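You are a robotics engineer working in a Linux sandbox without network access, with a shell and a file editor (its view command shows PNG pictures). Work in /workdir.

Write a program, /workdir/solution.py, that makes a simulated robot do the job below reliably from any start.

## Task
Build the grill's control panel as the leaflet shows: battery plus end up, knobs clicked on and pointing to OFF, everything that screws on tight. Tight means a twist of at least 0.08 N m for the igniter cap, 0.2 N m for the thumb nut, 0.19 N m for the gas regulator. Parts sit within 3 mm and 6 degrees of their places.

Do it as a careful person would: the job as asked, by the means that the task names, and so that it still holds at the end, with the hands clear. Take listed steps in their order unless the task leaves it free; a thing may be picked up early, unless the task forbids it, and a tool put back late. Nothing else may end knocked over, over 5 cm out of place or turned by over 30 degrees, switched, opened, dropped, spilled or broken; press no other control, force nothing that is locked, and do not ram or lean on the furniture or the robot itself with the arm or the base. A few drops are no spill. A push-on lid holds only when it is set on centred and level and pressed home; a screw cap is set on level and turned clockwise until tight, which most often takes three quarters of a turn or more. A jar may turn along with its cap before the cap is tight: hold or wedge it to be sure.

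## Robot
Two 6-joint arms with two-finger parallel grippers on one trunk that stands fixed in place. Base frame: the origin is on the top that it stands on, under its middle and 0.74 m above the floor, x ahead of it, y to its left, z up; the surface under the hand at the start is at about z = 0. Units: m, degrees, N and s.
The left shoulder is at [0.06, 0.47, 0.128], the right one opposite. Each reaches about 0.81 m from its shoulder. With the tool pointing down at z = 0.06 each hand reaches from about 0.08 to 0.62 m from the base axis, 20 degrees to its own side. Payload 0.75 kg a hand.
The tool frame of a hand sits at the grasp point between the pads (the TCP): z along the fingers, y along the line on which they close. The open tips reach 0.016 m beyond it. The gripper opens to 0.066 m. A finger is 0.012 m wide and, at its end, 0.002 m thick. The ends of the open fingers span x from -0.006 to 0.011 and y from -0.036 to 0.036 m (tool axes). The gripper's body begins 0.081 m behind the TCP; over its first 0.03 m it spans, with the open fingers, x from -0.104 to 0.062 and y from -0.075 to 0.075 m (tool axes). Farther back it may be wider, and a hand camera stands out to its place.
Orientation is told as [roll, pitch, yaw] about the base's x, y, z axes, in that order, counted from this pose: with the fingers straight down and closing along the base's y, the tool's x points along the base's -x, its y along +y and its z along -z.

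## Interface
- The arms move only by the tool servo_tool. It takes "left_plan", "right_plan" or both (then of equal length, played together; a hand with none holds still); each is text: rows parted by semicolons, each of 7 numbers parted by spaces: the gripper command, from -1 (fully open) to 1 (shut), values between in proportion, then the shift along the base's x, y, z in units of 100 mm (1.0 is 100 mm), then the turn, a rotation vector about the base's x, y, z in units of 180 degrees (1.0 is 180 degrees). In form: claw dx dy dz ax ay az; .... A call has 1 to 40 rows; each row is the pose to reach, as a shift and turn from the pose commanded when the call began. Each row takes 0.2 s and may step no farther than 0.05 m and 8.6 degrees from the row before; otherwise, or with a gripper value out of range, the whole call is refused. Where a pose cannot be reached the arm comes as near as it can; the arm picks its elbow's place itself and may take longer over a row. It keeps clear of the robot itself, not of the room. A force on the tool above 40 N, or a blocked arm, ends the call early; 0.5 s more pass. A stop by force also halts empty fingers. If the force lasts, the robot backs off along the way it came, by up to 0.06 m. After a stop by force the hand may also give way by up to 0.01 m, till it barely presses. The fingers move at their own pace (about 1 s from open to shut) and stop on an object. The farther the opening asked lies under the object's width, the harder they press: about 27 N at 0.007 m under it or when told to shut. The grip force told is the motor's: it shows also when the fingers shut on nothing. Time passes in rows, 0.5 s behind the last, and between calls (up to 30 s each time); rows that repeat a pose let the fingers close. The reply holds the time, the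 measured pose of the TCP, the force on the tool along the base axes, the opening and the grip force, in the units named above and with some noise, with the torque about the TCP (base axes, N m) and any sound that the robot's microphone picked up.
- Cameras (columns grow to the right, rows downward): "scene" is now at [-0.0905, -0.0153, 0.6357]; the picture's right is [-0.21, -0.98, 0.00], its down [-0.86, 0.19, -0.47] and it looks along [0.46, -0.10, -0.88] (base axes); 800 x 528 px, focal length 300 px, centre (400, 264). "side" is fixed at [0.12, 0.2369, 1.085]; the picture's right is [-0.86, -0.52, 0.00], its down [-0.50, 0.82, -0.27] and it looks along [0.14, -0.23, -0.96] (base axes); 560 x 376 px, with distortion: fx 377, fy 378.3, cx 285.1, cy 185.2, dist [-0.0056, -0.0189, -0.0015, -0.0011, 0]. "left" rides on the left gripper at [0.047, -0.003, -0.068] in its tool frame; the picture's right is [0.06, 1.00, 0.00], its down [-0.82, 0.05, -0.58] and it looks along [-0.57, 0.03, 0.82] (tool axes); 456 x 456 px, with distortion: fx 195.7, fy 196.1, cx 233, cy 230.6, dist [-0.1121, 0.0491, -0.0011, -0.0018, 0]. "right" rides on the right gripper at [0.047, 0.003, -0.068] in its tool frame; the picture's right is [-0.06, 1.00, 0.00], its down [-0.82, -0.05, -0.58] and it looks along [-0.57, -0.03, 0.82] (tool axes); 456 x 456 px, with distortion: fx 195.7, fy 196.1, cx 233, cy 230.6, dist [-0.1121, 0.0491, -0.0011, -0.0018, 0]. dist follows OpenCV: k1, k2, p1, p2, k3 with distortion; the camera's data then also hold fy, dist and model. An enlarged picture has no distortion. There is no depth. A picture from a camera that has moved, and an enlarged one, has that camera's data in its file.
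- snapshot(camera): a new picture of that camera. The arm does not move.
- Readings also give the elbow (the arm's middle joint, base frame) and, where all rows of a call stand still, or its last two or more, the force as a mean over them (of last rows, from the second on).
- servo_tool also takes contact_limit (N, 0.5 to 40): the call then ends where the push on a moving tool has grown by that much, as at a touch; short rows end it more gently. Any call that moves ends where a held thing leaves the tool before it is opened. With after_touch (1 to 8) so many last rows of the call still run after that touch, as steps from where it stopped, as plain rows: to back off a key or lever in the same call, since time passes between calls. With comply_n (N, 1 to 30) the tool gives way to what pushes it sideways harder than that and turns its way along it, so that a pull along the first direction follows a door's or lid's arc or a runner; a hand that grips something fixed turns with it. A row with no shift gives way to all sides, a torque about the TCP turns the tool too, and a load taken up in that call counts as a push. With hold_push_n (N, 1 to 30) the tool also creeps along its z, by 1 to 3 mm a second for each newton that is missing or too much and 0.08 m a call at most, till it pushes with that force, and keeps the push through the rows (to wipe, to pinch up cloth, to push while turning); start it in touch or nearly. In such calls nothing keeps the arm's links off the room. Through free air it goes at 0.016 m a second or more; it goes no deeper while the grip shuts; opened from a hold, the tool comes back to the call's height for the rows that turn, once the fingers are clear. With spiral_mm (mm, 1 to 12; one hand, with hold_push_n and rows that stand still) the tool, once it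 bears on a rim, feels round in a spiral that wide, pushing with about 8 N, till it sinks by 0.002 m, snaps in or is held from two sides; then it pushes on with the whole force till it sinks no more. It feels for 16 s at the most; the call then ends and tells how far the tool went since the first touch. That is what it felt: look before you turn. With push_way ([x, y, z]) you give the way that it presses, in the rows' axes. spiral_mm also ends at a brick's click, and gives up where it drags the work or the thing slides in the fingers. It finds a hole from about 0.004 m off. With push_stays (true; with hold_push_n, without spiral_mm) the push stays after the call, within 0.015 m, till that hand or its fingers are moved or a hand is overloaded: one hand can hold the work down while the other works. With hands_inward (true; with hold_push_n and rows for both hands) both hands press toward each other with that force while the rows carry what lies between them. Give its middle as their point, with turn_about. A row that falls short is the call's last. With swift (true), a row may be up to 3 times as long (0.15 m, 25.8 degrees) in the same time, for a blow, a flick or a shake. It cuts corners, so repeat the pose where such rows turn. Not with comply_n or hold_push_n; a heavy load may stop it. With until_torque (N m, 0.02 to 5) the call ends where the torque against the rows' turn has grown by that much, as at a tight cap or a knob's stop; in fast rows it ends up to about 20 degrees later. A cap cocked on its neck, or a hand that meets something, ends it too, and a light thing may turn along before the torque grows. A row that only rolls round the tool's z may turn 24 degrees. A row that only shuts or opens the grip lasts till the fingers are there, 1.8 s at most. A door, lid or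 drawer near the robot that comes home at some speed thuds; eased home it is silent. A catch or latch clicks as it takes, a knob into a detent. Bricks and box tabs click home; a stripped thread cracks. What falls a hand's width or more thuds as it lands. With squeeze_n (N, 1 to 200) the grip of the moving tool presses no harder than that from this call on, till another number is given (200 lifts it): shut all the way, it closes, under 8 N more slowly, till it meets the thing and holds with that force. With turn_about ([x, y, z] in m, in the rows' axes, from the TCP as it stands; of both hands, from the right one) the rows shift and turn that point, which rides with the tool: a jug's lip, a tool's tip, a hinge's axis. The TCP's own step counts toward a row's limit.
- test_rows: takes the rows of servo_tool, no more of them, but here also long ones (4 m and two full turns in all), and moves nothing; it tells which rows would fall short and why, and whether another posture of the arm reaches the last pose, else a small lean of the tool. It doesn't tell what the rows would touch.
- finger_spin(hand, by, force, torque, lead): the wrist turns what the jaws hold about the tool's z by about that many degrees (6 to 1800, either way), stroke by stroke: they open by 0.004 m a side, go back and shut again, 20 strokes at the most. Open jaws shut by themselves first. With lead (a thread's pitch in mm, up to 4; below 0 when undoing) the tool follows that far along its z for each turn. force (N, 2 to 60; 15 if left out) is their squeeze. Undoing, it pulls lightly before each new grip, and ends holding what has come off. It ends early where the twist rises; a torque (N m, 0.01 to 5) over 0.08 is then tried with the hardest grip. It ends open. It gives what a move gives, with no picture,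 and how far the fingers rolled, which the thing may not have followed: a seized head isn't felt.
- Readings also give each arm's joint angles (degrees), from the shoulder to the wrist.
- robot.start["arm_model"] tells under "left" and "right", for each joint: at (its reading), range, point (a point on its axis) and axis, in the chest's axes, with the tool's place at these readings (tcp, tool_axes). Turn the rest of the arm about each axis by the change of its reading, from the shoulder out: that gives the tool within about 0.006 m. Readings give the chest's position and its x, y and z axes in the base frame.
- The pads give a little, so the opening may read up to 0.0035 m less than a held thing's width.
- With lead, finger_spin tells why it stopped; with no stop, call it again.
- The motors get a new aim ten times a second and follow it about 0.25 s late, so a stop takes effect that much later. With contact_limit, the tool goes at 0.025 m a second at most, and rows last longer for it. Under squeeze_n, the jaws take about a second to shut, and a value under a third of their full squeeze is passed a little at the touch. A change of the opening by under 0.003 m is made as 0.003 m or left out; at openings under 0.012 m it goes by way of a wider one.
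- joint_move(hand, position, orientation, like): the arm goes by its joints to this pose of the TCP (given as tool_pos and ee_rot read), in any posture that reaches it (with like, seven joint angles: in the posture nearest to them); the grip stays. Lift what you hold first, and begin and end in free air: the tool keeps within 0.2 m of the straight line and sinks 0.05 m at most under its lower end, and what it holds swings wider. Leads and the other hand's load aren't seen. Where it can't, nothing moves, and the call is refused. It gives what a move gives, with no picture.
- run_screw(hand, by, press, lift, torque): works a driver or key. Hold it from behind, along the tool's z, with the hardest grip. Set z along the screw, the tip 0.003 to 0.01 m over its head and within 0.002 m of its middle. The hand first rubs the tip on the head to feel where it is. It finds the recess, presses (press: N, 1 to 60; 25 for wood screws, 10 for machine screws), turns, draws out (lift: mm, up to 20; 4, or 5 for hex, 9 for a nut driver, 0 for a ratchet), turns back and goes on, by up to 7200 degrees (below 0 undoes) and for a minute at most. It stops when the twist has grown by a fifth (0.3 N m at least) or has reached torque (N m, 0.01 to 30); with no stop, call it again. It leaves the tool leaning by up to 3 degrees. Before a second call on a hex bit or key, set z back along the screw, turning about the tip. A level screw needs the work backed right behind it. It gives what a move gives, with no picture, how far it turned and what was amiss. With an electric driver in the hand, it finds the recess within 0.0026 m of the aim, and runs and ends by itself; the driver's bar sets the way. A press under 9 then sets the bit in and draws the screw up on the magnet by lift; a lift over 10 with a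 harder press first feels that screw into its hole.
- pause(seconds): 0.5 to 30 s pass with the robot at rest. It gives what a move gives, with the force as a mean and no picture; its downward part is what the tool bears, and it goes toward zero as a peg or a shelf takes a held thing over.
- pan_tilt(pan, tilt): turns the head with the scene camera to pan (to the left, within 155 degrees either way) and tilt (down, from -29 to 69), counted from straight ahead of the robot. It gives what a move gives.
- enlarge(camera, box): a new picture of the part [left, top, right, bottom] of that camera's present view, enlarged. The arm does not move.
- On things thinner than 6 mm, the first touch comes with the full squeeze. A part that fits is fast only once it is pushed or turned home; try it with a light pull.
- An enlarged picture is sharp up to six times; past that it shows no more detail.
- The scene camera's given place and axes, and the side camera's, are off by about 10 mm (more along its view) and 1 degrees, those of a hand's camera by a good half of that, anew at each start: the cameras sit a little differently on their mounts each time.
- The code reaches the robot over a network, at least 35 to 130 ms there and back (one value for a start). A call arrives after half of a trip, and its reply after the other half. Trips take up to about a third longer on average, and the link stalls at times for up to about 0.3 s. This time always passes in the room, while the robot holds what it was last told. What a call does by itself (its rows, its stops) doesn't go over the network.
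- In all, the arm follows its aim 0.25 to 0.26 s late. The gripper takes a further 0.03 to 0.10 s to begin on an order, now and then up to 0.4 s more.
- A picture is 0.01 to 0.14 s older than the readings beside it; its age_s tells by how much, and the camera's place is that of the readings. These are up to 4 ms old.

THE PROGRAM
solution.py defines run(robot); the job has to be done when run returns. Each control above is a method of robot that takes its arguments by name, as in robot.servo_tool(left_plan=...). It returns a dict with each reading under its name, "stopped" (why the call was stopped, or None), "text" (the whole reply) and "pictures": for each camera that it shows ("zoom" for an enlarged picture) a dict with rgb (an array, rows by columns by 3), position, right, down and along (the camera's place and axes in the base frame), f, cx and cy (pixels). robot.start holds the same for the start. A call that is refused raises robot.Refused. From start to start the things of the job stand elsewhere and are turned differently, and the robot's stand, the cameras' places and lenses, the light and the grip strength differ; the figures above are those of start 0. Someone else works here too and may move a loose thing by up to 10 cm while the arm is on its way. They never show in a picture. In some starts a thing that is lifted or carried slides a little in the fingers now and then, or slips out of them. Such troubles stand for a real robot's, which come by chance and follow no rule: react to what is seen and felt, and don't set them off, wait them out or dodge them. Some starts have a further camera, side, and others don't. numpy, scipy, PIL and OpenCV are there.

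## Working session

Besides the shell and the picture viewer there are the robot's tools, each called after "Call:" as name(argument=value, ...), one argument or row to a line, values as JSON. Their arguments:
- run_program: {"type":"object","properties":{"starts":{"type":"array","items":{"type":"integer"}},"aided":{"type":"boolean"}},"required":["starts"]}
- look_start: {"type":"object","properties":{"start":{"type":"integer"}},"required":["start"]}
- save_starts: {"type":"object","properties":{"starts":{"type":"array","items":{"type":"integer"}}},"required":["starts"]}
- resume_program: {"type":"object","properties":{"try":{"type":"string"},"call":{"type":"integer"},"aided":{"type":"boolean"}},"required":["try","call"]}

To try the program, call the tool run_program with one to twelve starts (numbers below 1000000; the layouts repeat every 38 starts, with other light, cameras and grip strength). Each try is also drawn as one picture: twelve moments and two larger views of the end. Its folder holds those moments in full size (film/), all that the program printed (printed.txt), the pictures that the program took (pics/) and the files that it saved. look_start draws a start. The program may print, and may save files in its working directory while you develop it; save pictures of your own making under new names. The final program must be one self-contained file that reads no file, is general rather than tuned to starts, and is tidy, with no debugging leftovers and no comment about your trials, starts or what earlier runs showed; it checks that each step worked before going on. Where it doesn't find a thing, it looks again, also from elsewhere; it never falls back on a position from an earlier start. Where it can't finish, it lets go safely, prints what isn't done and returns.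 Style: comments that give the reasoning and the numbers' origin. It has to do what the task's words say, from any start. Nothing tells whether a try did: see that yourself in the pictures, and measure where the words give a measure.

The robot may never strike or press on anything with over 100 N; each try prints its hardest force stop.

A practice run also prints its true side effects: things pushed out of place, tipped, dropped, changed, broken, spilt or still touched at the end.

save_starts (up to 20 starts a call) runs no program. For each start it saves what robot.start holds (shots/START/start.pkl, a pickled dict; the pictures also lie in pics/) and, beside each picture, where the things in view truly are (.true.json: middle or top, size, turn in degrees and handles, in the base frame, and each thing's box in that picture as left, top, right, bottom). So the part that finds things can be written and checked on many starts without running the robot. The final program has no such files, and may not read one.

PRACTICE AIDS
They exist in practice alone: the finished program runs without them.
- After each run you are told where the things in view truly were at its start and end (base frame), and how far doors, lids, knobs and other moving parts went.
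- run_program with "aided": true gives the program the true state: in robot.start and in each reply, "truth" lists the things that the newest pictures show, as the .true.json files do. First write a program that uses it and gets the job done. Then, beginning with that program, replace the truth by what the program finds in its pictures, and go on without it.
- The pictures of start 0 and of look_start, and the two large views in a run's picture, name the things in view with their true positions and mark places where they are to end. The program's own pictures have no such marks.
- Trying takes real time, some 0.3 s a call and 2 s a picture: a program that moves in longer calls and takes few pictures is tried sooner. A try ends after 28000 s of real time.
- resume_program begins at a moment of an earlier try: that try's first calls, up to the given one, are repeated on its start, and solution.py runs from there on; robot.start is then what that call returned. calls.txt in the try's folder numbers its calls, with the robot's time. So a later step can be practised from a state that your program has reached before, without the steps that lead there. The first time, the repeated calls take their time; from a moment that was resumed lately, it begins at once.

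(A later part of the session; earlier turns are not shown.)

```bash
cd /workdir && cat src/p0_head.py src/p1_shape.py
```

```text
"""Builds the grill's control panel in the leaflet's order: three valves, the igniter, the front panel,
two thumb nuts, three bezels, three knobs, the battery, its cap and the gas regulator.

The seats leave about 1 mm of play, while arms and cameras are off by several. So all things are known
as shapes that are fitted to enlarged pictures, and what counts is measured within one hand's camera:

  Bench    finds the manifold and, from looks at it, the faults of both arms and of the cameras.
  Survey   finds the loose parts, standing or fallen.
  Planner  chooses hand, grip and way; it hands parts over by the table and sets fallen ones upright.
  Job      takes a part, sees how it sits in the fingers, sees its seat, lowers it in by feel, fastens it
           until the twist or the click tells that it is fast, and looks at the result. After any setback
           it puts down what it holds, takes stock anew and tries that step again.
"""
import collections
import contextlib
import functools
import itertools

import cv2
import numpy as np
from scipy.optimize import least_squares
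from scipy.spatial import ConvexHull
from scipy.spatial.transform import Rotation

# Lengths are in millimetres and angles in degrees throughout; only the calls to the robot convert.
# A pose is a 4 x 4 matrix.

X, Y, Z = np.eye(3)


def unit(v):
    v = np.asarray(v, float)
    return v / np.maximum(np.linalg.norm(v, axis=-1, keepdims=True), 1e-12)


def pose(at=(0, 0, 0), turn=(0, 0, 0)):
    """The pose at a point, turned by a rotation vector or a rotation matrix."""
    T = np.eye(4)
    turn = np.asarray(turn, float)
    T[:3, :3] = turn if turn.ndim == 2 else cv2.Rodrigues(np.radians(turn))[0]
    T[:3, 3] = at
    return T


def inv(T):
    return pose(-T[:3, :3].T @ T[:3, 3], T[:3, :3].T)


def carry(T, points):
    return np.asarray(points, float) @ T[:3, :3].T + T[:3, 3]


def turn_of(R):
    return Rotation.from_matrix(R[:3, :3]).as_rotvec(degrees=True)


def gap(A, B):
    """Shift and turn, in the outer axes, that take pose A to pose B."""
    return np.r_[B[:3, 3] - A[:3, 3], turn_of(B[:3, :3] @ A[:3, :3].T)]


def moved(T, step):
    """The inverse of gap: pose T after a shift, and a turn about its own origin."""
    return pose(T[:3, 3] + step[:3], pose(turn=step[3:])[:3, :3] @ T[:3, :3])


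def shifted(T, shift):
    return pose(T[:3, 3] + shift, T[:3, :3])


def yaw_of(T):
    return np.degrees(np.arctan2(T[1, 0], T[0, 0]))


def tilt_of(T):
    return angle_between(T[:3, 2], Z)


def angle_between(a, b):
    return np.degrees(np.arccos(np.clip(unit(a) @ unit(b), -1, 1)))


def swing(a, b):
    """The smallest turn that takes direction a to direction b."""
    return unit(np.cross(a, b)) * angle_between(a, b)


def wrap(angle, period=360.0):
    return (angle + period / 2) % period - period / 2


def length(v):
    return float(np.linalg.norm(v))


def corners(xs, ys, zs):
    return np.array(list(itertools.product(xs, ys, zs)), float)


def euler(order, angles):
    return Rotation.from_euler(order, angles, degrees=True).as_matrix()


def spun(T, angle):
    """Pose T turned about its own z."""
    return T @ pose(turn=Z * angle)


class Setback(Exception):
    """A step did not go as planned; the text tells what was seen or felt."""


# ---------------------------------------------------------------------------------------------
# Shapes: what a thing looks like from any side
# ---------------------------------------------------------------------------------------------

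class Shape:
    """A rigid thing made of convex solids and turned profiles, kept as points along its edges
    (to fit it to a picture), points on its faces (for its colours) and planes (for what it hides)."""

    def __init__(self, step=1.5):
        self.step = step
        self.edges = np.zeros((0, 13))      # point, direction, normals of both faces, rounding
        self.walls = np.zeros((0, 16))      # point on the axis, axes (3 x 3), radius, normal (r, z), side
        self.faces = np.zeros((0, 6))       # point, normal
        self.paint = []                     # colour name of each face point
        self.solids = []                    # planes of each convex solid
        self.hulls = []                     # and its corners

    def _along(self, a, b, step=None):
        n = int(length(b - a) / (step or self.step) + 0.731)
        return a + (b - a) * ((np.arange(n) + 0.5) / max(n, 1))[:, None]

    def _edge(self, p, t, n1, n2, rounding=0.0):
        rows = np.empty((len(p), 13))
        rows[:, :3], rows[:, 3:6], rows[:, 6:9], rows[:, 9:12], rows[:, 12] = p, t, n1, n2, rounding
        self.edges = np.vstack([self.edges, rows])

    def _face(self, p, n, paint):
        self.faces = np.vstack([self.faces, np.hstack([p, np.broadcast_to(n, p.shape)])])
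        self.paint += [paint] * len(p)

    def block(self, corners):
        """A convex solid that hides what is behind it and shows no edges of its own."""
        planes = ConvexHull(corners).equations
        self.solids.append(planes[np.sort(np.unique(planes.round(3) + 0.0, axis=0, return_index=True)[1])])
        self.hulls.append(np.asarray(corners, float))
        return self.solids[-1]

    def solid(self, corners, paint, rounding=0.0):
        """The convex hull of the corners, grown by the rounding."""
        corners = np.array(corners, float)
        planes = self.block(corners)
        on = np.abs(corners @ planes[:, :3].T + planes[:, 3]) < 0.02
        for i, j in itertools.combinations(range(len(corners)), 2):
            sides = planes[on[i] & on[j], :3]
            if len(sides) == 2 and sides[0] @ sides[1] < 0.95:
                sides = sides[np.argsort(sides @ (1.0, 2.1, 4.3))]
                self._edge(self._along(corners[i], corners[j]), unit(corners[j] - corners[i]), *sides, rounding)
        for plane, ring in zip(planes, on.T):
            n, rim = plane[:3], corners[ring]
            u = unit(rim[1] - rim[0])
            uv = np.array([u, np.cross(n, u)])
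            flat = (rim - rim[0]) @ uv.T
            grid = [self._along(lo[None], hi[None], 2 * self.step)[:, 0] for lo, hi in zip(flat.min(0), flat.max(0))]
            p = rim[0] + np.reshape(list(itertools.product(*grid)), (-1, 2)) @ uv
            self._face(p[(p @ planes[:, :3].T + planes[:, 3]).max(1) < 0.05] + n * rounding, n, paint)
        planes[:, 3] -= 0.7 * rounding
        return self

    def box(self, xs, ys, zs, paint, rounding=0.0):
        spans = [(min(s) + rounding, max(s) - rounding) for s in (xs, ys, zs)]
        return self.solid(list(itertools.product(*spans)), paint, rounding)

    def turned(self, profile, paint, at=(0, 0, 0), axis=Z, hides=True):
        """A profile of (radius, height) points, listed up the outside, turned about an axis."""
        profile = np.array(profile, float)
        frame = pose(at, swing(Z, axis))
        R = frame[:3, :3]
        way = unit(np.diff(profile, axis=0))
        normals = np.c_[way[:, 1], -way[:, 0]]

        def ring(radius, step):
            a = np.linspace(0, 2 * np.pi, max(8, int(2 * np.pi * radius / step)), endpoint=False)
            return np.c_[np.cos(a), np.sin(a), 0 * a]

        for (r, h), before, after in zip(profile[1:-1], normals[:-1], normals[1:]):
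            out = ring(r, self.step)
            self._edge(carry(frame, out * r + Z * h), np.cross(Z, out) @ R.T,
                       *[(out * n[0] + Z * n[1]) @ R.T for n in (before, after)])
        paints = [paint] * len(way) if isinstance(paint, str) else paint
        for a, b, n, name in zip(profile[:-1], profile[1:], normals, paints):
            for r, h in self._along(a, b, 2 * self.step):
                out = ring(r, 2 * self.step)
                self._face(carry(frame, out * r + Z * h), (out * n[0] + Z * n[1]) @ R.T, name)
            if n[0] > 0.05:
                rows = [np.r_[carry(frame, Z * h), R.T.ravel(), r, n, side]
                        for r, h in self._along(a, b) for side in (-1, 1)]
                self.walls = np.vstack([self.walls] + rows)
                if hides:
                    out = ring(2.0, 1.0)
                    self.block(carry(frame, np.vstack([out * r + Z * h for r, h in (a, b)])))
        return self

    def line(self, points, normal):
        """A drawn outline that shows from the normal's side."""
        points = np.array(points, float)
        for a, b in zip(points[:-1], points[1:]):
            self._edge(self._along(a, b), unit(b - a), normal, normal)
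        return self

    def stripe(self, xs, ys, z, paint, edges=True):
        """A stripe on a top face."""
        (x0, x1), (y0, y1) = xs, ys
        inset = (x1 - x0 > y1 - y0) * np.array([0, (y1 - y0) / 2, 0]) + (x1 - x0 <= y1 - y0) * X * (x1 - x0) / 2
        self._face(self._along((x0, y0, z) + inset, (x1, y1, z) - inset), Z, paint)
        return self.line([(x0, y0, z), (x1, y0, z), (x1, y1, z), (x0, y1, z), (x0, y0, z)], Z) if edges else self

    def add(self, other, T):
        """Takes in another shape that stands at pose T."""
        def placed(rows, vectors):
            rows = rows.copy()
            for k in range(0, 3 * vectors, 3):
                rows[:, k:k + 3] = rows[:, k:k + 3] @ T[:3, :3].T + (T[:3, 3] if k == 0 else 0)
            return rows

        self.edges = np.vstack([self.edges, placed(other.edges, 4)])
        self.walls = np.vstack([self.walls, placed(other.walls, 4)])
        self.faces = np.vstack([self.faces, placed(other.faces, 2)])
        self.hulls = self.hulls + [carry(T, hull) for hull in other.hulls]
        self.paint = self.paint + other.paint
        self.solids = self.solids + [planes @ inv(T) for planes in other.solids]
        return self

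    def above(self, height):
        """The same shape without its edges under a height."""
        shape = Shape().add(self, pose())
        shape.edges, shape.walls = (rows[rows[:, 2] > height] for rows in (self.edges, self.walls))
        return shape

    def bounds(self, margin=0.0):
        """The corners of the box around it."""
        points = np.vstack(self.hulls)
        return corners(*zip(points.min(0) - margin, points.max(0) + margin))

    def cloud(self):
        """Points all over it, about 5 mm apart."""
        points = np.vstack(self.hulls + [self.edges[:, :3], self.faces[:, :3]])
        return points[np.unique(np.round(points / 5), axis=0, return_index=True)[1]]

    def distance(self, points):
        """How far each point lies outside, at the least."""
        return np.min([(planes[:, :3] @ points.T + planes[:, 3:]).max(0) for planes in self.solids], axis=0)

    def outline(self, eye):
        """Points and directions of the edges that face an eye, and which of them these are."""
        p, t, n1, n2, rounding = np.split(self.edges, [3, 6, 9, 12], axis=1)
        to_eye = unit(eye - p)
        f1, f2 = (n1 * to_eye).sum(1), (n2 * to_eye).sum(1)
        # A rounded edge shows where its surface turns away from the eye, or else at its middle.
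        limb = unit(np.cross(t, to_eye))
        limb *= np.sign((limb * (n1 + n2)).sum(1))[:, None]
        crease = np.minimum(f1, f2) > 0
        p = p + rounding * np.where(crease[:, None], unit(n1 + n2), limb)
        shows = (np.maximum(f1, f2) > 0) & ~(crease & (rounding[:, 0] > 0.9))
        # A turned wall shows where it is seen edge on.
        centre, ex, ey, ez, r, nr, nz, side = np.split(self.walls, [3, 6, 9, 12, 13, 14, 15], axis=1)
        cx, cy, cz = (((eye - centre) * e).sum(1, keepdims=True) for e in (ex, ey, ez))
        cosine = (r - nz * cz / nr) / np.maximum(np.hypot(cx, cy), 1e-6)
        a = np.arctan2(cy, cx) + side * np.arccos(np.clip(cosine, -1, 1))
        out = np.cos(a) * ex + np.sin(a) * ey
        return (np.vstack([p, centre + r * out]), np.vstack([t, nr * ez - nz * out]),
                np.r_[shows, np.abs(cosine[:, 0]) < 0.98])

    def hides(self, eye, points, margin=-0.25):
        """Which points lie behind one of the solids, these grown by the margin."""
        hidden = np.zeros(len(points), bool)
        rays = (points - eye).T
        for planes in self.solids:
            height = (planes[:, :3] @ eye + planes[:, 3] - margin)[:, None]
            rate = planes[:, :3] @ rays
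            cut = -height / np.where(rate == 0, 1e-9, rate)
            enter = np.where(rate < 0, cut, 0).max(0)
            leave = np.where(rate >= 0, cut, 1).min(0)
            hidden |= enter < leave
        return hidden


# ---------------------------------------------------------------------------------------------
# Pictures, and fitting a shape to them
# ---------------------------------------------------------------------------------------------

SHRINK = 3      # searches run on a grid this many pixels wide
FAN = np.radians(np.arange(0, 180, 15))


class View:
    """An enlarged (hence undistorted) picture with its camera's pose and name."""

    def __init__(self, picture, camera, name="scene"):
        self.rgb = np.asarray(picture["rgb"])
        self.smooth = cv2.GaussianBlur(self.rgb.astype(np.float32), (0, 0), 0.9)
        self.camera, self.name = camera, name
        self.f = float(picture["f"])
        self.centre = np.array([picture["cx"], picture["cy"]], float) - 0.5
        self.size = np.array(self.rgb.shape[1::-1])

    def edge_field(self):
        """The direction of the edge at each place of a coarse grid, as a vector at twice its angle."""
        small = cv2.resize(self.smooth, None, fx=1 / SHRINK, fy=1 / SHRINK, interpolation=cv2.INTER_AREA)
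        gx, gy = (cv2.Sobel(small, cv2.CV_32F, *d) / 8 for d in ((1, 0), (0, 1)))
        strength = (gx * gx + gy * gy).sum(2) + 40.0
        return np.dstack([(gx * gx - gy * gy).sum(2), 2 * (gx * gy).sum(2)]) / strength[..., None]

    def tint(self):
        """Red over blue, green over both, and brightness, as logarithms: a colour cast only shifts them."""
        r, g, b = np.moveaxis(np.log(self.smooth + 6), -1, 0)
        return np.dstack([r - b, g - (r + b) / 2, (r + g + b) / 3])

    def project(self, points):
        p = carry(inv(self.camera), points)
        return self.centre + self.f * p[..., :2] / np.maximum(p[..., 2:], 1.0)

    def at_height(self, pixels, z):
        rays = (np.asarray(pixels) - self.centre) / self.f @ self.camera[:3, :2].T + self.camera[:3, 2]
        return self.camera[:3, 3] + rays * (z - self.camera[2, 3]) / rays[..., 2:]

    def silhouette(self, shape, T, margin=0.0):
        """The pixels that a shape at pose T covers, grown by a margin in millimetres."""
        mask = np.zeros(self.rgb.shape[:2], np.uint8)
        for hull in shape.hulls:
            points = carry(T, hull)
            depth = carry(inv(self.camera), points)[:, 2]
            if depth.min() > 20:
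                rim = cv2.convexHull(np.round(np.clip(self.project(points), -2e4, 2e4)).astype(np.int32))
                cv2.fillConvexPoly(mask, rim, 1)
                cv2.polylines(mask, [rim], True, 1, 1 + int(2 * margin * self.f / depth.mean()))
        return mask > 0

    def covers(self, pixels, border=2):
        return ((pixels > border) & (pixels < self.size - 1 - border)).all(-1)

    def unhidden(self, shape, T, points, others):
        """Which points of a shape at pose T are in the picture and behind nothing."""
        eye = self.camera[:3, 3]
        world = carry(T, points)
        index = np.flatnonzero(self.covers(self.project(world)))
        index = index[~shape.hides(carry(inv(T), eye), points[index])]
        for other, where, margin in others:
            back = inv(where)
            index = index[~other.hides(carry(back, eye), carry(back, world[index]), margin)]
        return index

    def outline(self, shape, T, others=()):
        """The visible edge points of a shape at pose T, and their directions, in its own frame."""
        eye = carry(inv(T), self.camera[:3, 3])
        p, t, shows = shape.outline(eye)
        # An edge that is seen end on is a mere dot, and would fit anywhere.
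        index = np.flatnonzero(shows & (np.abs((unit(p - eye) * t).sum(1)) < 0.975))
        index = index[self.unhidden(shape, T, p[index], others)]
        return p[index], t[index], index

    def across(self, T, p, t):
        """Pixels of edge points, and the direction across the edge at each."""
        pixels = self.project(carry(T, p))
        along = unit(self.project(carry(T, p + 0.1 * t)) - pixels)
        return pixels, np.c_[-along[:, 1], along[:, 0]]

    def find_edges(self, pixels, normals, reach):
        """For each pixel, how far along its normal a colour step lies, and how clear it is (0 to 1)."""
        steps = np.arange(-int(reach) - 3, int(reach) + 4, dtype=float)
        line = pixels[:, None] + steps[:, None] * normals[:, None]
        profile = 0
        for aside in (-2, 0, 2):
            grid = (line + aside * normals[:, None, ::-1] * (1, -1)).astype(np.float32)
            profile = profile + cv2.remap(self.smooth, grid, None, cv2.INTER_LINEAR, borderMode=cv2.BORDER_REPLICATE)
        slope = np.linalg.norm(profile[:, 2:] - profile[:, :-2], axis=2) / 6
        before, here, after = slope[:, :-2], slope[:, 1:-1], slope[:, 2:]
        offset = steps[2:-2] + np.clip(0.5 * (before - after) / np.minimum(before - 2 * here + after, -1e-6), -0.5, 0.5)
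        # Grain gives slopes of about 1.5 grey levels a pixel; true edges give 5 to 100.
        clear = np.where((here >= before) & (here > after), here ** 2 / (here ** 2 + 30.0), 0) * (here > 2.0)
        best = np.argmax(clear * here ** 0.3 * np.exp(-(offset / reach) ** 2), axis=1)
        rows = np.arange(len(pixels))
        return offset[rows, best], clear[rows, best]


class Fit:
    """A fitted pose; support is the share of the count of expected edge points that were found at it."""

    def __init__(self, T, support, count):
        self.T, self.support, self.count = T, support, count


def fit(shape, T, views, spread, others=(), reaches=(12, 8, 5, 3, 2.5, 2), expected=None):
    """Moves a shape from pose T until its edges lie on those of the pictures (Gauss-Newton).
    spread tells how far each shift and turn, in the outer axes, may lie from the expected pose."""
    expected = T if expected is None else expected
    prior = np.diag(1 / np.square(np.array(spread, float)))
    for reach in reaches:
        rows, misses, weights, ways = [], [], [], []
        for view, part in zip(views, shape if isinstance(shape, list) else itertools.repeat(shape)):
            p, t, _ = view.outline(part, T, others)
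            if len(p) == 0:
                continue
            pixels, normals = view.across(T, p, t)
            offset, clear = view.find_edges(pixels, normals, reach)
            world = carry(T, p)
            q = carry(inv(view.camera), world)
            pull = np.c_[normals, -(normals * q[:, :2]).sum(1) / q[:, 2]] * view.f / q[:, 2:]
            pull = pull @ view.camera[:3, :3].T
            rows.append(np.c_[pull, np.radians(np.cross(world - T[:3, 3], pull))])
            misses.append(offset)
            weights.append(clear)
            ways.append(normals)
        if not rows:
            return Fit(T, 0.0, 0)
        J, miss, clear = np.vstack(rows), np.concatenate(misses), np.concatenate(weights)
        step, drift = np.zeros(6), gap(expected, T)
        for scale in np.geomspace(reach, max(reach / 4, 0.8), 5):
            # Neighbouring points err alike, so each counts as if it were good to about 2 pixels.
            weight = clear / (1 + ((miss - J @ step) / scale) ** 2) ** 2 / 4
            information = J.T @ (J * weight[:, None]) + prior
            step = np.linalg.solve(information, J.T @ (weight * miss) - prior @ drift)
        T = moved(T, step)
    found = np.minimum(2 * clear, 1) * (np.abs(miss - J @ step) < 1.6)
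    # Edges that are found in one direction alone are the gaps between the planks.
    facing = np.square(np.vstack(ways) @ [np.cos(FAN), np.sin(FAN)]) ** 2
    weakest = ((found @ facing + 2 * found.mean()) / (facing.sum(0) + 2)).min()
    return Fit(T, float(min(found.mean(), 2.5 * weakest)), len(found))


def search(shape, T, view, reach, others=()):
    """Slides a shape's outline over a picture, by up to reach millimetres. Returns how well the
    edge directions agree at the best place (0 to 1), and the pose moved there."""
    p, t, _ = view.outline(shape, T, others)
    if len(p) < 10:
        return 0.0, T
    pixels, n = view.across(T, p, t)
    middle = carry(T, p.mean(0))
    cells = np.round((pixels + 0.5) / SHRINK - 0.5).astype(int)
    low, high = cells.min(0), cells.max(0) + 1
    pad = int(min(reach * view.f / length(middle - view.camera[:3, 3]), 400) / SHRINK) + 1
    pattern = np.zeros((*(high - low)[::-1], 2), np.float32)
    np.add.at(pattern, tuple((cells - low).T[::-1]), np.c_[n[:, 0] ** 2 - n[:, 1] ** 2, 2 * n[:, 0] * n[:, 1]])
    field = np.pad(view.edge_field, ((pad, pad + 1), (pad, pad + 1), (0, 0)))
    score = cv2.matchTemplate(field[low[1]:high[1] + 2 * pad, low[0]:high[0] + 2 * pad], pattern, cv2.TM_CCORR)
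    _, best, _, at = cv2.minMaxLoc(score)
    there = view.at_height(view.project(middle) + (np.array(at) - pad) * SHRINK, middle[2])
    return best / len(p), shifted(T, there - middle)


def locate(shape, guesses, view, reach, spread, others=(), tries=3):
    """The best fit near any of the guessed poses."""
    found = sorted((search(shape, T, view, reach, others) for T in guesses), key=lambda each: -each[0])
    # A far shift changes the perspective, so the search is made once more from where it ended.
    starts = [search(shape, T, view, reach / 4, others)[1] for _, T in found[:tries]]
    return max((fit(shape, T, [view], spread, others) for T in starts), key=lambda each: each.support)
```

```bash
cd /workdir && cat src/p2_things.py
```

```text
# ---------------------------------------------------------------------------------------------
# The things of the job. Sizes were measured by fitting these shapes to enlarged pictures. Each
# has its origin under its middle; the manifold's x runs to the igniter's end, its y away from the pipe.
# ---------------------------------------------------------------------------------------------

STEMS, POCKET, STUDS, INLET = (-57, 5, 67), 133, (-110, 180), -173      # places along the manifold
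PLATE, DECK = 20, 59        # heights of the manifold's plate and of the mounted panel's face


def manifold_shape():
    shape = Shape(2).box((-200, 200), (-34, 34), (12, 20), "steel", 0.5)
    for span in ((-180, -150), (155, 185)):
        shape.box(span, (-55, 55), (0, 12), "black", 2)
    shape.box((-186, -160), (-27, 13), (20, 40), "black", 2)
    shape.turned([(5.8, 40), (5.8, 53), (5, 54), (0, 54)], "brass", at=(INLET, 0, 0))
    shape.turned([(5.5, -160), (5.5, 82.5), (0, 82.5)], "black", at=(0, -20.5, 25.5), axis=X)
    for x in STUDS:
        shape.box((x - 10, x + 10), (-18, 18), (20, 56), "steel", 0.7)
        shape.turned([(2.9, 56), (2.9, 70), (1.9, 71), (0, 71)], "steel", at=(x, 0, 0))

    def wall(x, inward, half, span, top, paint):
        section = [(0, 20), (3.2, 20), (3.2, top), (2.4, top), (0, top - 2.2)]
        shape.solid([(x, 0, z) - inward * (half + out) + np.cross(Z, inward) * end
                     for out, z in section for end in span], paint)

    for x, (long, wide, top, paint) in [(x, (12.8, 11.9, 33, "black")) for x in STEMS] + [
            (POCKET, (16.7, 13.7, 30.8, "steel"))]:
        for inward in (X, -X):
            wall(x, inward, long, (-wide - 3.2, wide + 3.2), top, paint)
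        wall(x, Y, wide, (-long, long), top, paint)
        for span in [(-long, -5.5), (5.5, long)] if paint == "black" else [(-long, long)]:
            wall(x, -Y, wide, span, top, paint)
    return shape


def valve_shape():
    shape = Shape(1).box((-11.79, 11.79), (-10.98, 10.98), (0, 25.42), "brass", 0.75)
    shape.solid([(7.04 * np.sin(a), 7.04 * np.cos(a), z) for a in np.radians(np.arange(0, 360, 60))
                 for z in (25.42, 29.82)], "brass")
    shape.turned([(3.46, 29.82), (3.46, 60.49), (2.17, 62), (0, 62)], "brass")
    return shape.turned([(4.39, 10.98), (4.39, 21.46), (1.96, 25.15), (0, 25.15)], "brass", at=(0, 0, 7.37), axis=Y)


def igniter_shape():
    shape = Shape(1).box((-16, 16), (-12.97, 12.97), (0, 9.45), "blue", 0.75)
    for side in (-1, 1):
        shape.box((side * 9.17, side * 16), (-12.97, 12.97), (0, 26.28), "blue", 0.75)
    return shape.turned([(10.53, 9.45), (10.53, 52.29), (8.84, 52.29), (7.90, 50.56)], "blue")


def panel_shape():
    shape = Shape(2)
    holes = [(-145, 3.5), (-92, 11.5), (-30, 11.5), (32, 11.5), (98, 11.5), (145, 3.5)]
    for x, radius in holes:
        around = np.linspace(0, 2 * np.pi, int(3 * radius))
        shape.line(np.c_[x + radius * np.cos(around), radius * np.sin(around), 14 + 0 * around], Z)
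    ends = [-162] + [x + side * radius for x, radius in holes for side in (-1, 1)] + [162]
    for span in zip(ends[::2], ends[1::2]):
        shape.block(corners(span, (-13, 13), (11, 14)))
    for side in (-1, 1):
        shape.block(corners((-162, 162), (side * 13, side * 29), (11, 14)))
        shape.block(corners((-162, 162), (side * 27, side * 29), (0, 14)))
        shape.line([(-162, side * 28.4, 14), (162, side * 28.4, 14)], Z)
        shape.line([(-162, side * 29, 0), (162, side * 29, 0)], side * Y)
        shape.line([(side * 162, -29, 14), (side * 162, 29, 14)], Z)
        shape.stripe((-150, 150), (side * 16, side * 16), 14, "red", edges=False)
    shape.line([(-128, -23.9, 14), (128, -23.9, 14)], Z)
    return shape.stripe((-125, 125), (-27.5, -24), 14, "white", edges=False)


def nut_shape():
    return Shape(1).turned([(3.46, 0.56), (3.41, 0), (6.69, 0), (6.69, 4.59), (12.36, 4.59), (12.36, 14.71),
                            (4.15, 14.71), (3.45, 13.97)], "steel")


def bezel_shape():
    return Shape(1).turned([(5.30, 5.01), (5.30, 2.41), (7.44, 0), (9.98, 0), (11.11, 1.39), (11.11, 5.84),
                            (21.27, 5.84), (21.27, 13.91), (5.94, 13.91), (5.35, 12.69)], "steel")


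def knob_shape():
    shape = Shape(1).turned([(3.54, 1.01), (4.86, 0), (17.03, 0), (17.03, 7.84), (0, 7.84)], "black")
    shape.box((-7.09, 7.09), (-16.71, 16.71), (5, 26.40), "black", 2.73)
    return shape.stripe((-1.73, 1.73), (1.97, 15.76), 26.40, "white")


def battery_shape():
    return Shape(1).turned([(0, 0), (7.01, 0), (7.01, 33.49), (7.01, 48.36), (2.39, 48.36), (2.39, 50), (0, 50)],
                           ["green"] * 2 + ["white"] * 4)


def cap_shape():
    return Shape(1).turned([(10.03, 1.47), (10.62, 0), (14.20, 0), (14.20, 24.84), (8.86, 24.84), (8.86, 29), (0, 29)],
                           ["black"] * 4 + ["red"] * 2)


def regulator_shape():
    return Shape(1).turned([(6.48, 1.50), (7.18, 0), (11.98, 0), (11.98, 14.76), (23.08, 21.01), (23.08, 33.91),
                            (12.49, 41.08), (12.49, 52.88), (9.28, 52.88), (8.59, 51.38)],
                           ["brass"] * 3 + ["steel"] * 3 + ["brass"] * 3)


def stand_shape():
    """The wooden holder is no part of the panel; it only has to be known to be left alone."""
    shape = Shape(1).box((-20.01, 20.01), (-20.02, 20.02), (0, 4.01), "wood")
    return shape.turned([(11.01, 4.01), (11.01, 20.01), (8.01, 20.01), (7.51, 18.01)], "wood")


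def leaflet_shape():
    """The leaflet leans back by 30 degrees; its origin is the middle of its foot."""
    sheet = Shape(5).box((-210, 210), (0, 300), (-3, 0), "paper")
    for x in np.linspace(-201, 201, 5):
        sheet.line([(x, 9, 0), (x, 270, 0)], Z)
    for y in np.linspace(9, 270, 4):
        sheet.line([(-201, y, 0), (201, y, 0)], Z)
    return Shape().add(sheet, pose(turn=X * 60))


def robot_shape():
    """The head's post, which leans back, and the arms' bases."""
    shape = Shape(5).turned([(56, 0), (56, 12), (45, 12), (45, 45), (0, 45)], "black")
    shape.turned([(26, 0), (26, 300)], "black", axis=(-0.3, 0, 1))
    for y in (-470, 470):
        shape.turned([(108, 0), (108, 10), (72, 10), (72, 85), (50, 85), (50, 170), (0, 170)], "black", at=(60, y, 0))
        shape.box((-140, 0), (y - 60, y + 60), (0, 70), "black")
    return shape


@functools.lru_cache(maxsize=None)
def hand_shape(width):
    """The room that the hand takes up, in the tool's frame: fingers, rail, camera, bracket and wrist."""
    shape = Shape()
    rings = [((-2, 8), (0, 2), 16), ((-10, 14), (0, 12), -6), ((-25, 24), (6, 27), -50), ((-25, 24), (6, 28), -81)]
    rings = [corners(xs, ys, [z]) + Y * width / 2 for xs, ys, z in rings]
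    for side in (-1, 1):
        shape.block(np.vstack(rings[:2]) * (1, side, 1))
        shape.block(np.vstack(rings[1:]) * (1, side, 1))
    for spans in [((-38, 38), (-75, 75), (-81, -111)), ((45, 70), (-14, 14), (-55, -111)),
                  ((-104, 0), (-26, 26), (-83, -135)), ((-40, 40), (-40, 40), (-111, -235))]:
        shape.block(corners(*spans))
    return shape


@functools.lru_cache(maxsize=None)
def fingers_shape(width):
    """The edges of both fingers that the hand's camera sees, in the tool's frame, and what they hide."""
    shape = Shape(0.6)
    rim = np.array([(13.71, 13.95, -11.82), (8.03, 1.65, 16.23), (8.03, 0.05, 16.23), (-1.70, -0.07, 15.91),
                    (-25.59, 6.62, -49.48)])
    window = np.array([(4.83, 3.55, -17.74), (1.86, 1.82, -1.20), (-15.68, 6.72, -49.56)])
    root = np.array([(24, 6.7, -50), (24, 26, -50), (-24, 26, -50), (-1.7, 1.65, 16)])
    for side in (-1, 1):
        placed = [(points + Y * width / 2) * (1, side, 1) for points in (rim, window, root)]
        shape.line(placed[0], unit(X - Z)).line(placed[1], unit(X - Z))
        shape.block(np.vstack(placed))
    return shape


MANIFOLD, LEAFLET, ROBOT = manifold_shape(), leaflet_shape(), robot_shape()


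class Kind:
    """A kind of part, and how it is handled.
    period: the turn after which it looks the same (0 if it is round)
    seats: its places on the manifold, as (x, height of its foot)
    grips: (turn of the hand, width, height of the fingertips over its foot, and a cost if second best)
    waist: (width, height) of a round piece by which it can be taken however it lies
    steady: the lean from which it still settles on its foot, about half of the one that topples it
    mouth, rest: how far over its seat it first meets the work, and how far it stands before it is fastened
    slack: read at less than this over its rest, it is in; about half the height at which it can hang
    onto: the part that it goes on, if any
    torque: what is tight (N m), if it screws on; clicks: whether it is pressed on until it clicks"""

    def __init__(self, name, shape, period, seats=(), grips=(), waist=None, steady=0, mouth=0, rest=0, slack=6.0,
                 onto=None, torque=0.0, clicks=False):
        self.name, self.shape, self.period, self.grips = name, shape, period, grips
        self.seats = [pose((x, 0, z)) for x, z in seats]
        self.waist, self.steady, self.mouth, self.rest, self.slack = waist, steady, mouth, rest, slack
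        self.onto, self.torque, self.clicks, self.fastens = onto, torque, clicks, bool(torque or clicks)
        self.skin = np.vstack(shape.hulls + [shape.edges[:, :3], shape.faces[:, :3]])
        self.height = self.skin[:, 2].max()
        self.radius = np.linalg.norm(self.skin[:, :2], axis=1).max()
        self.turns = np.array([pose(turn=Z * yaw) for yaw in range(0, 360, period or 15)])

    def lying(self, R):
        """Its pose on the table when it is turned by R and has its middle over the origin."""
        return pose(np.r_[-R[:2, 2] * self.height / 2, -(self.skin @ R[2, :3]).min()], R[:3, :3])

    def misfit(self, A, B):
        """The angle between two poses of it, leaving out the turns after which it looks the same."""
        if not self.period:
            return angle_between(A[:3, 2], B[:3, 2])
        return min(length(gap(A @ turn, B)[3:]) for turn in self.turns)

    def sits(self, seat, T):
        """Whether pose T is in a seat, by the task's 3 mm and 6 degrees or a little less."""
        return length(gap(seat, T)[:2]) < 2.5 and gap(seat, T)[2] < 3 and self.misfit(seat, T) < 5


ALL_ROUND = range(0, 360, 15)
VALVE = Kind("valve", valve_shape(), 360, [(x, PLATE) for x in STEMS],
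             [(90, 23.5, 16), (270, 23.5, 16), (0, 21.5, 16), (180, 21.5, 16)] + [(a, 7, 36, 40) for a in ALL_ROUND],
             waist=(7, 41), steady=16, mouth=13, slack=4.5)
IGNITER = Kind("igniter", igniter_shape(), 180, [(POCKET, PLATE)], [(a, 20.5, 32) for a in ALL_ROUND],
               waist=(20.5, 39), steady=16, mouth=11, slack=3.5)
PANEL = Kind("panel", panel_shape(), 360, [(35, 45)], [(0, 58, 3), (180, 58, 3)], mouth=16.5, slack=3.5)
NUT = Kind("thumb nut", nut_shape(), 0, [(x, DECK) for x in STUDS], [(0, 24.5, 4)],
           waist=(24.5, 9.5), steady=16, mouth=12, rest=5.5, slack=2.3, torque=0.2)
BEZEL = Kind("bezel", bezel_shape(), 0, [(x, 53) for x in STEMS], [(0, 42, 5.5)],
             waist=(42, 9.6), steady=22, mouth=30, rest=1, onto=PANEL)
KNOB = Kind("knob", knob_shape(), 360, [(x, 67.7) for x in STEMS],
            [(90, 14, 11), (270, 14, 11), (0, 33, 11), (180, 33, 11)] + [(a, 33.5, 2.5, 30) for a in ALL_ROUND],
            waist=(33.5, 6.5), steady=36, mouth=15, rest=1.5, slack=5, onto=VALVE, clicks=True)
BATTERY = Kind("battery", battery_shape(), 0, [(POCKET, 30)], [(0, 14, 43)],
               waist=(14, 30), mouth=42.5, slack=12, onto=IGNITER)
CAP = Kind("igniter cap", cap_shape(), 0, [(POCKET, 62)], [(0, 29, 12)],
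           waist=(29, 14), steady=22, mouth=10.5, rest=3.7, slack=2.6, onto=IGNITER, torque=0.08)
REGULATOR = Kind("regulator", regulator_shape(), 0, [(INLET, 40)], [(0, 46, 22)],
                 waist=(46, 27.5), steady=10, mouth=14, rest=5, slack=4, torque=0.19)
STAND = Kind("stand", stand_shape(), 90)
LEAFLET_ORDER = [VALVE, IGNITER, PANEL, NUT, BEZEL, KNOB, BATTERY, CAP, REGULATOR]
STEPS = [(kind, seat) for kind in LEAFLET_ORDER for seat in kind.seats]


class Thing:
    """One part, and its pose as last known."""

    def __init__(self, kind, T):
        self.kind, self.T = kind, T
        self.sure = False       # whether a hand's camera has confirmed which way it lies

    @property
    def middle(self):
        return carry(self.T, Z * self.kind.height / 2)

    @property
    def raised(self):
        """Whether it lies on the work rather than on the table."""
        return carry(self.T, self.kind.skin)[:, 2].min() > 10
```

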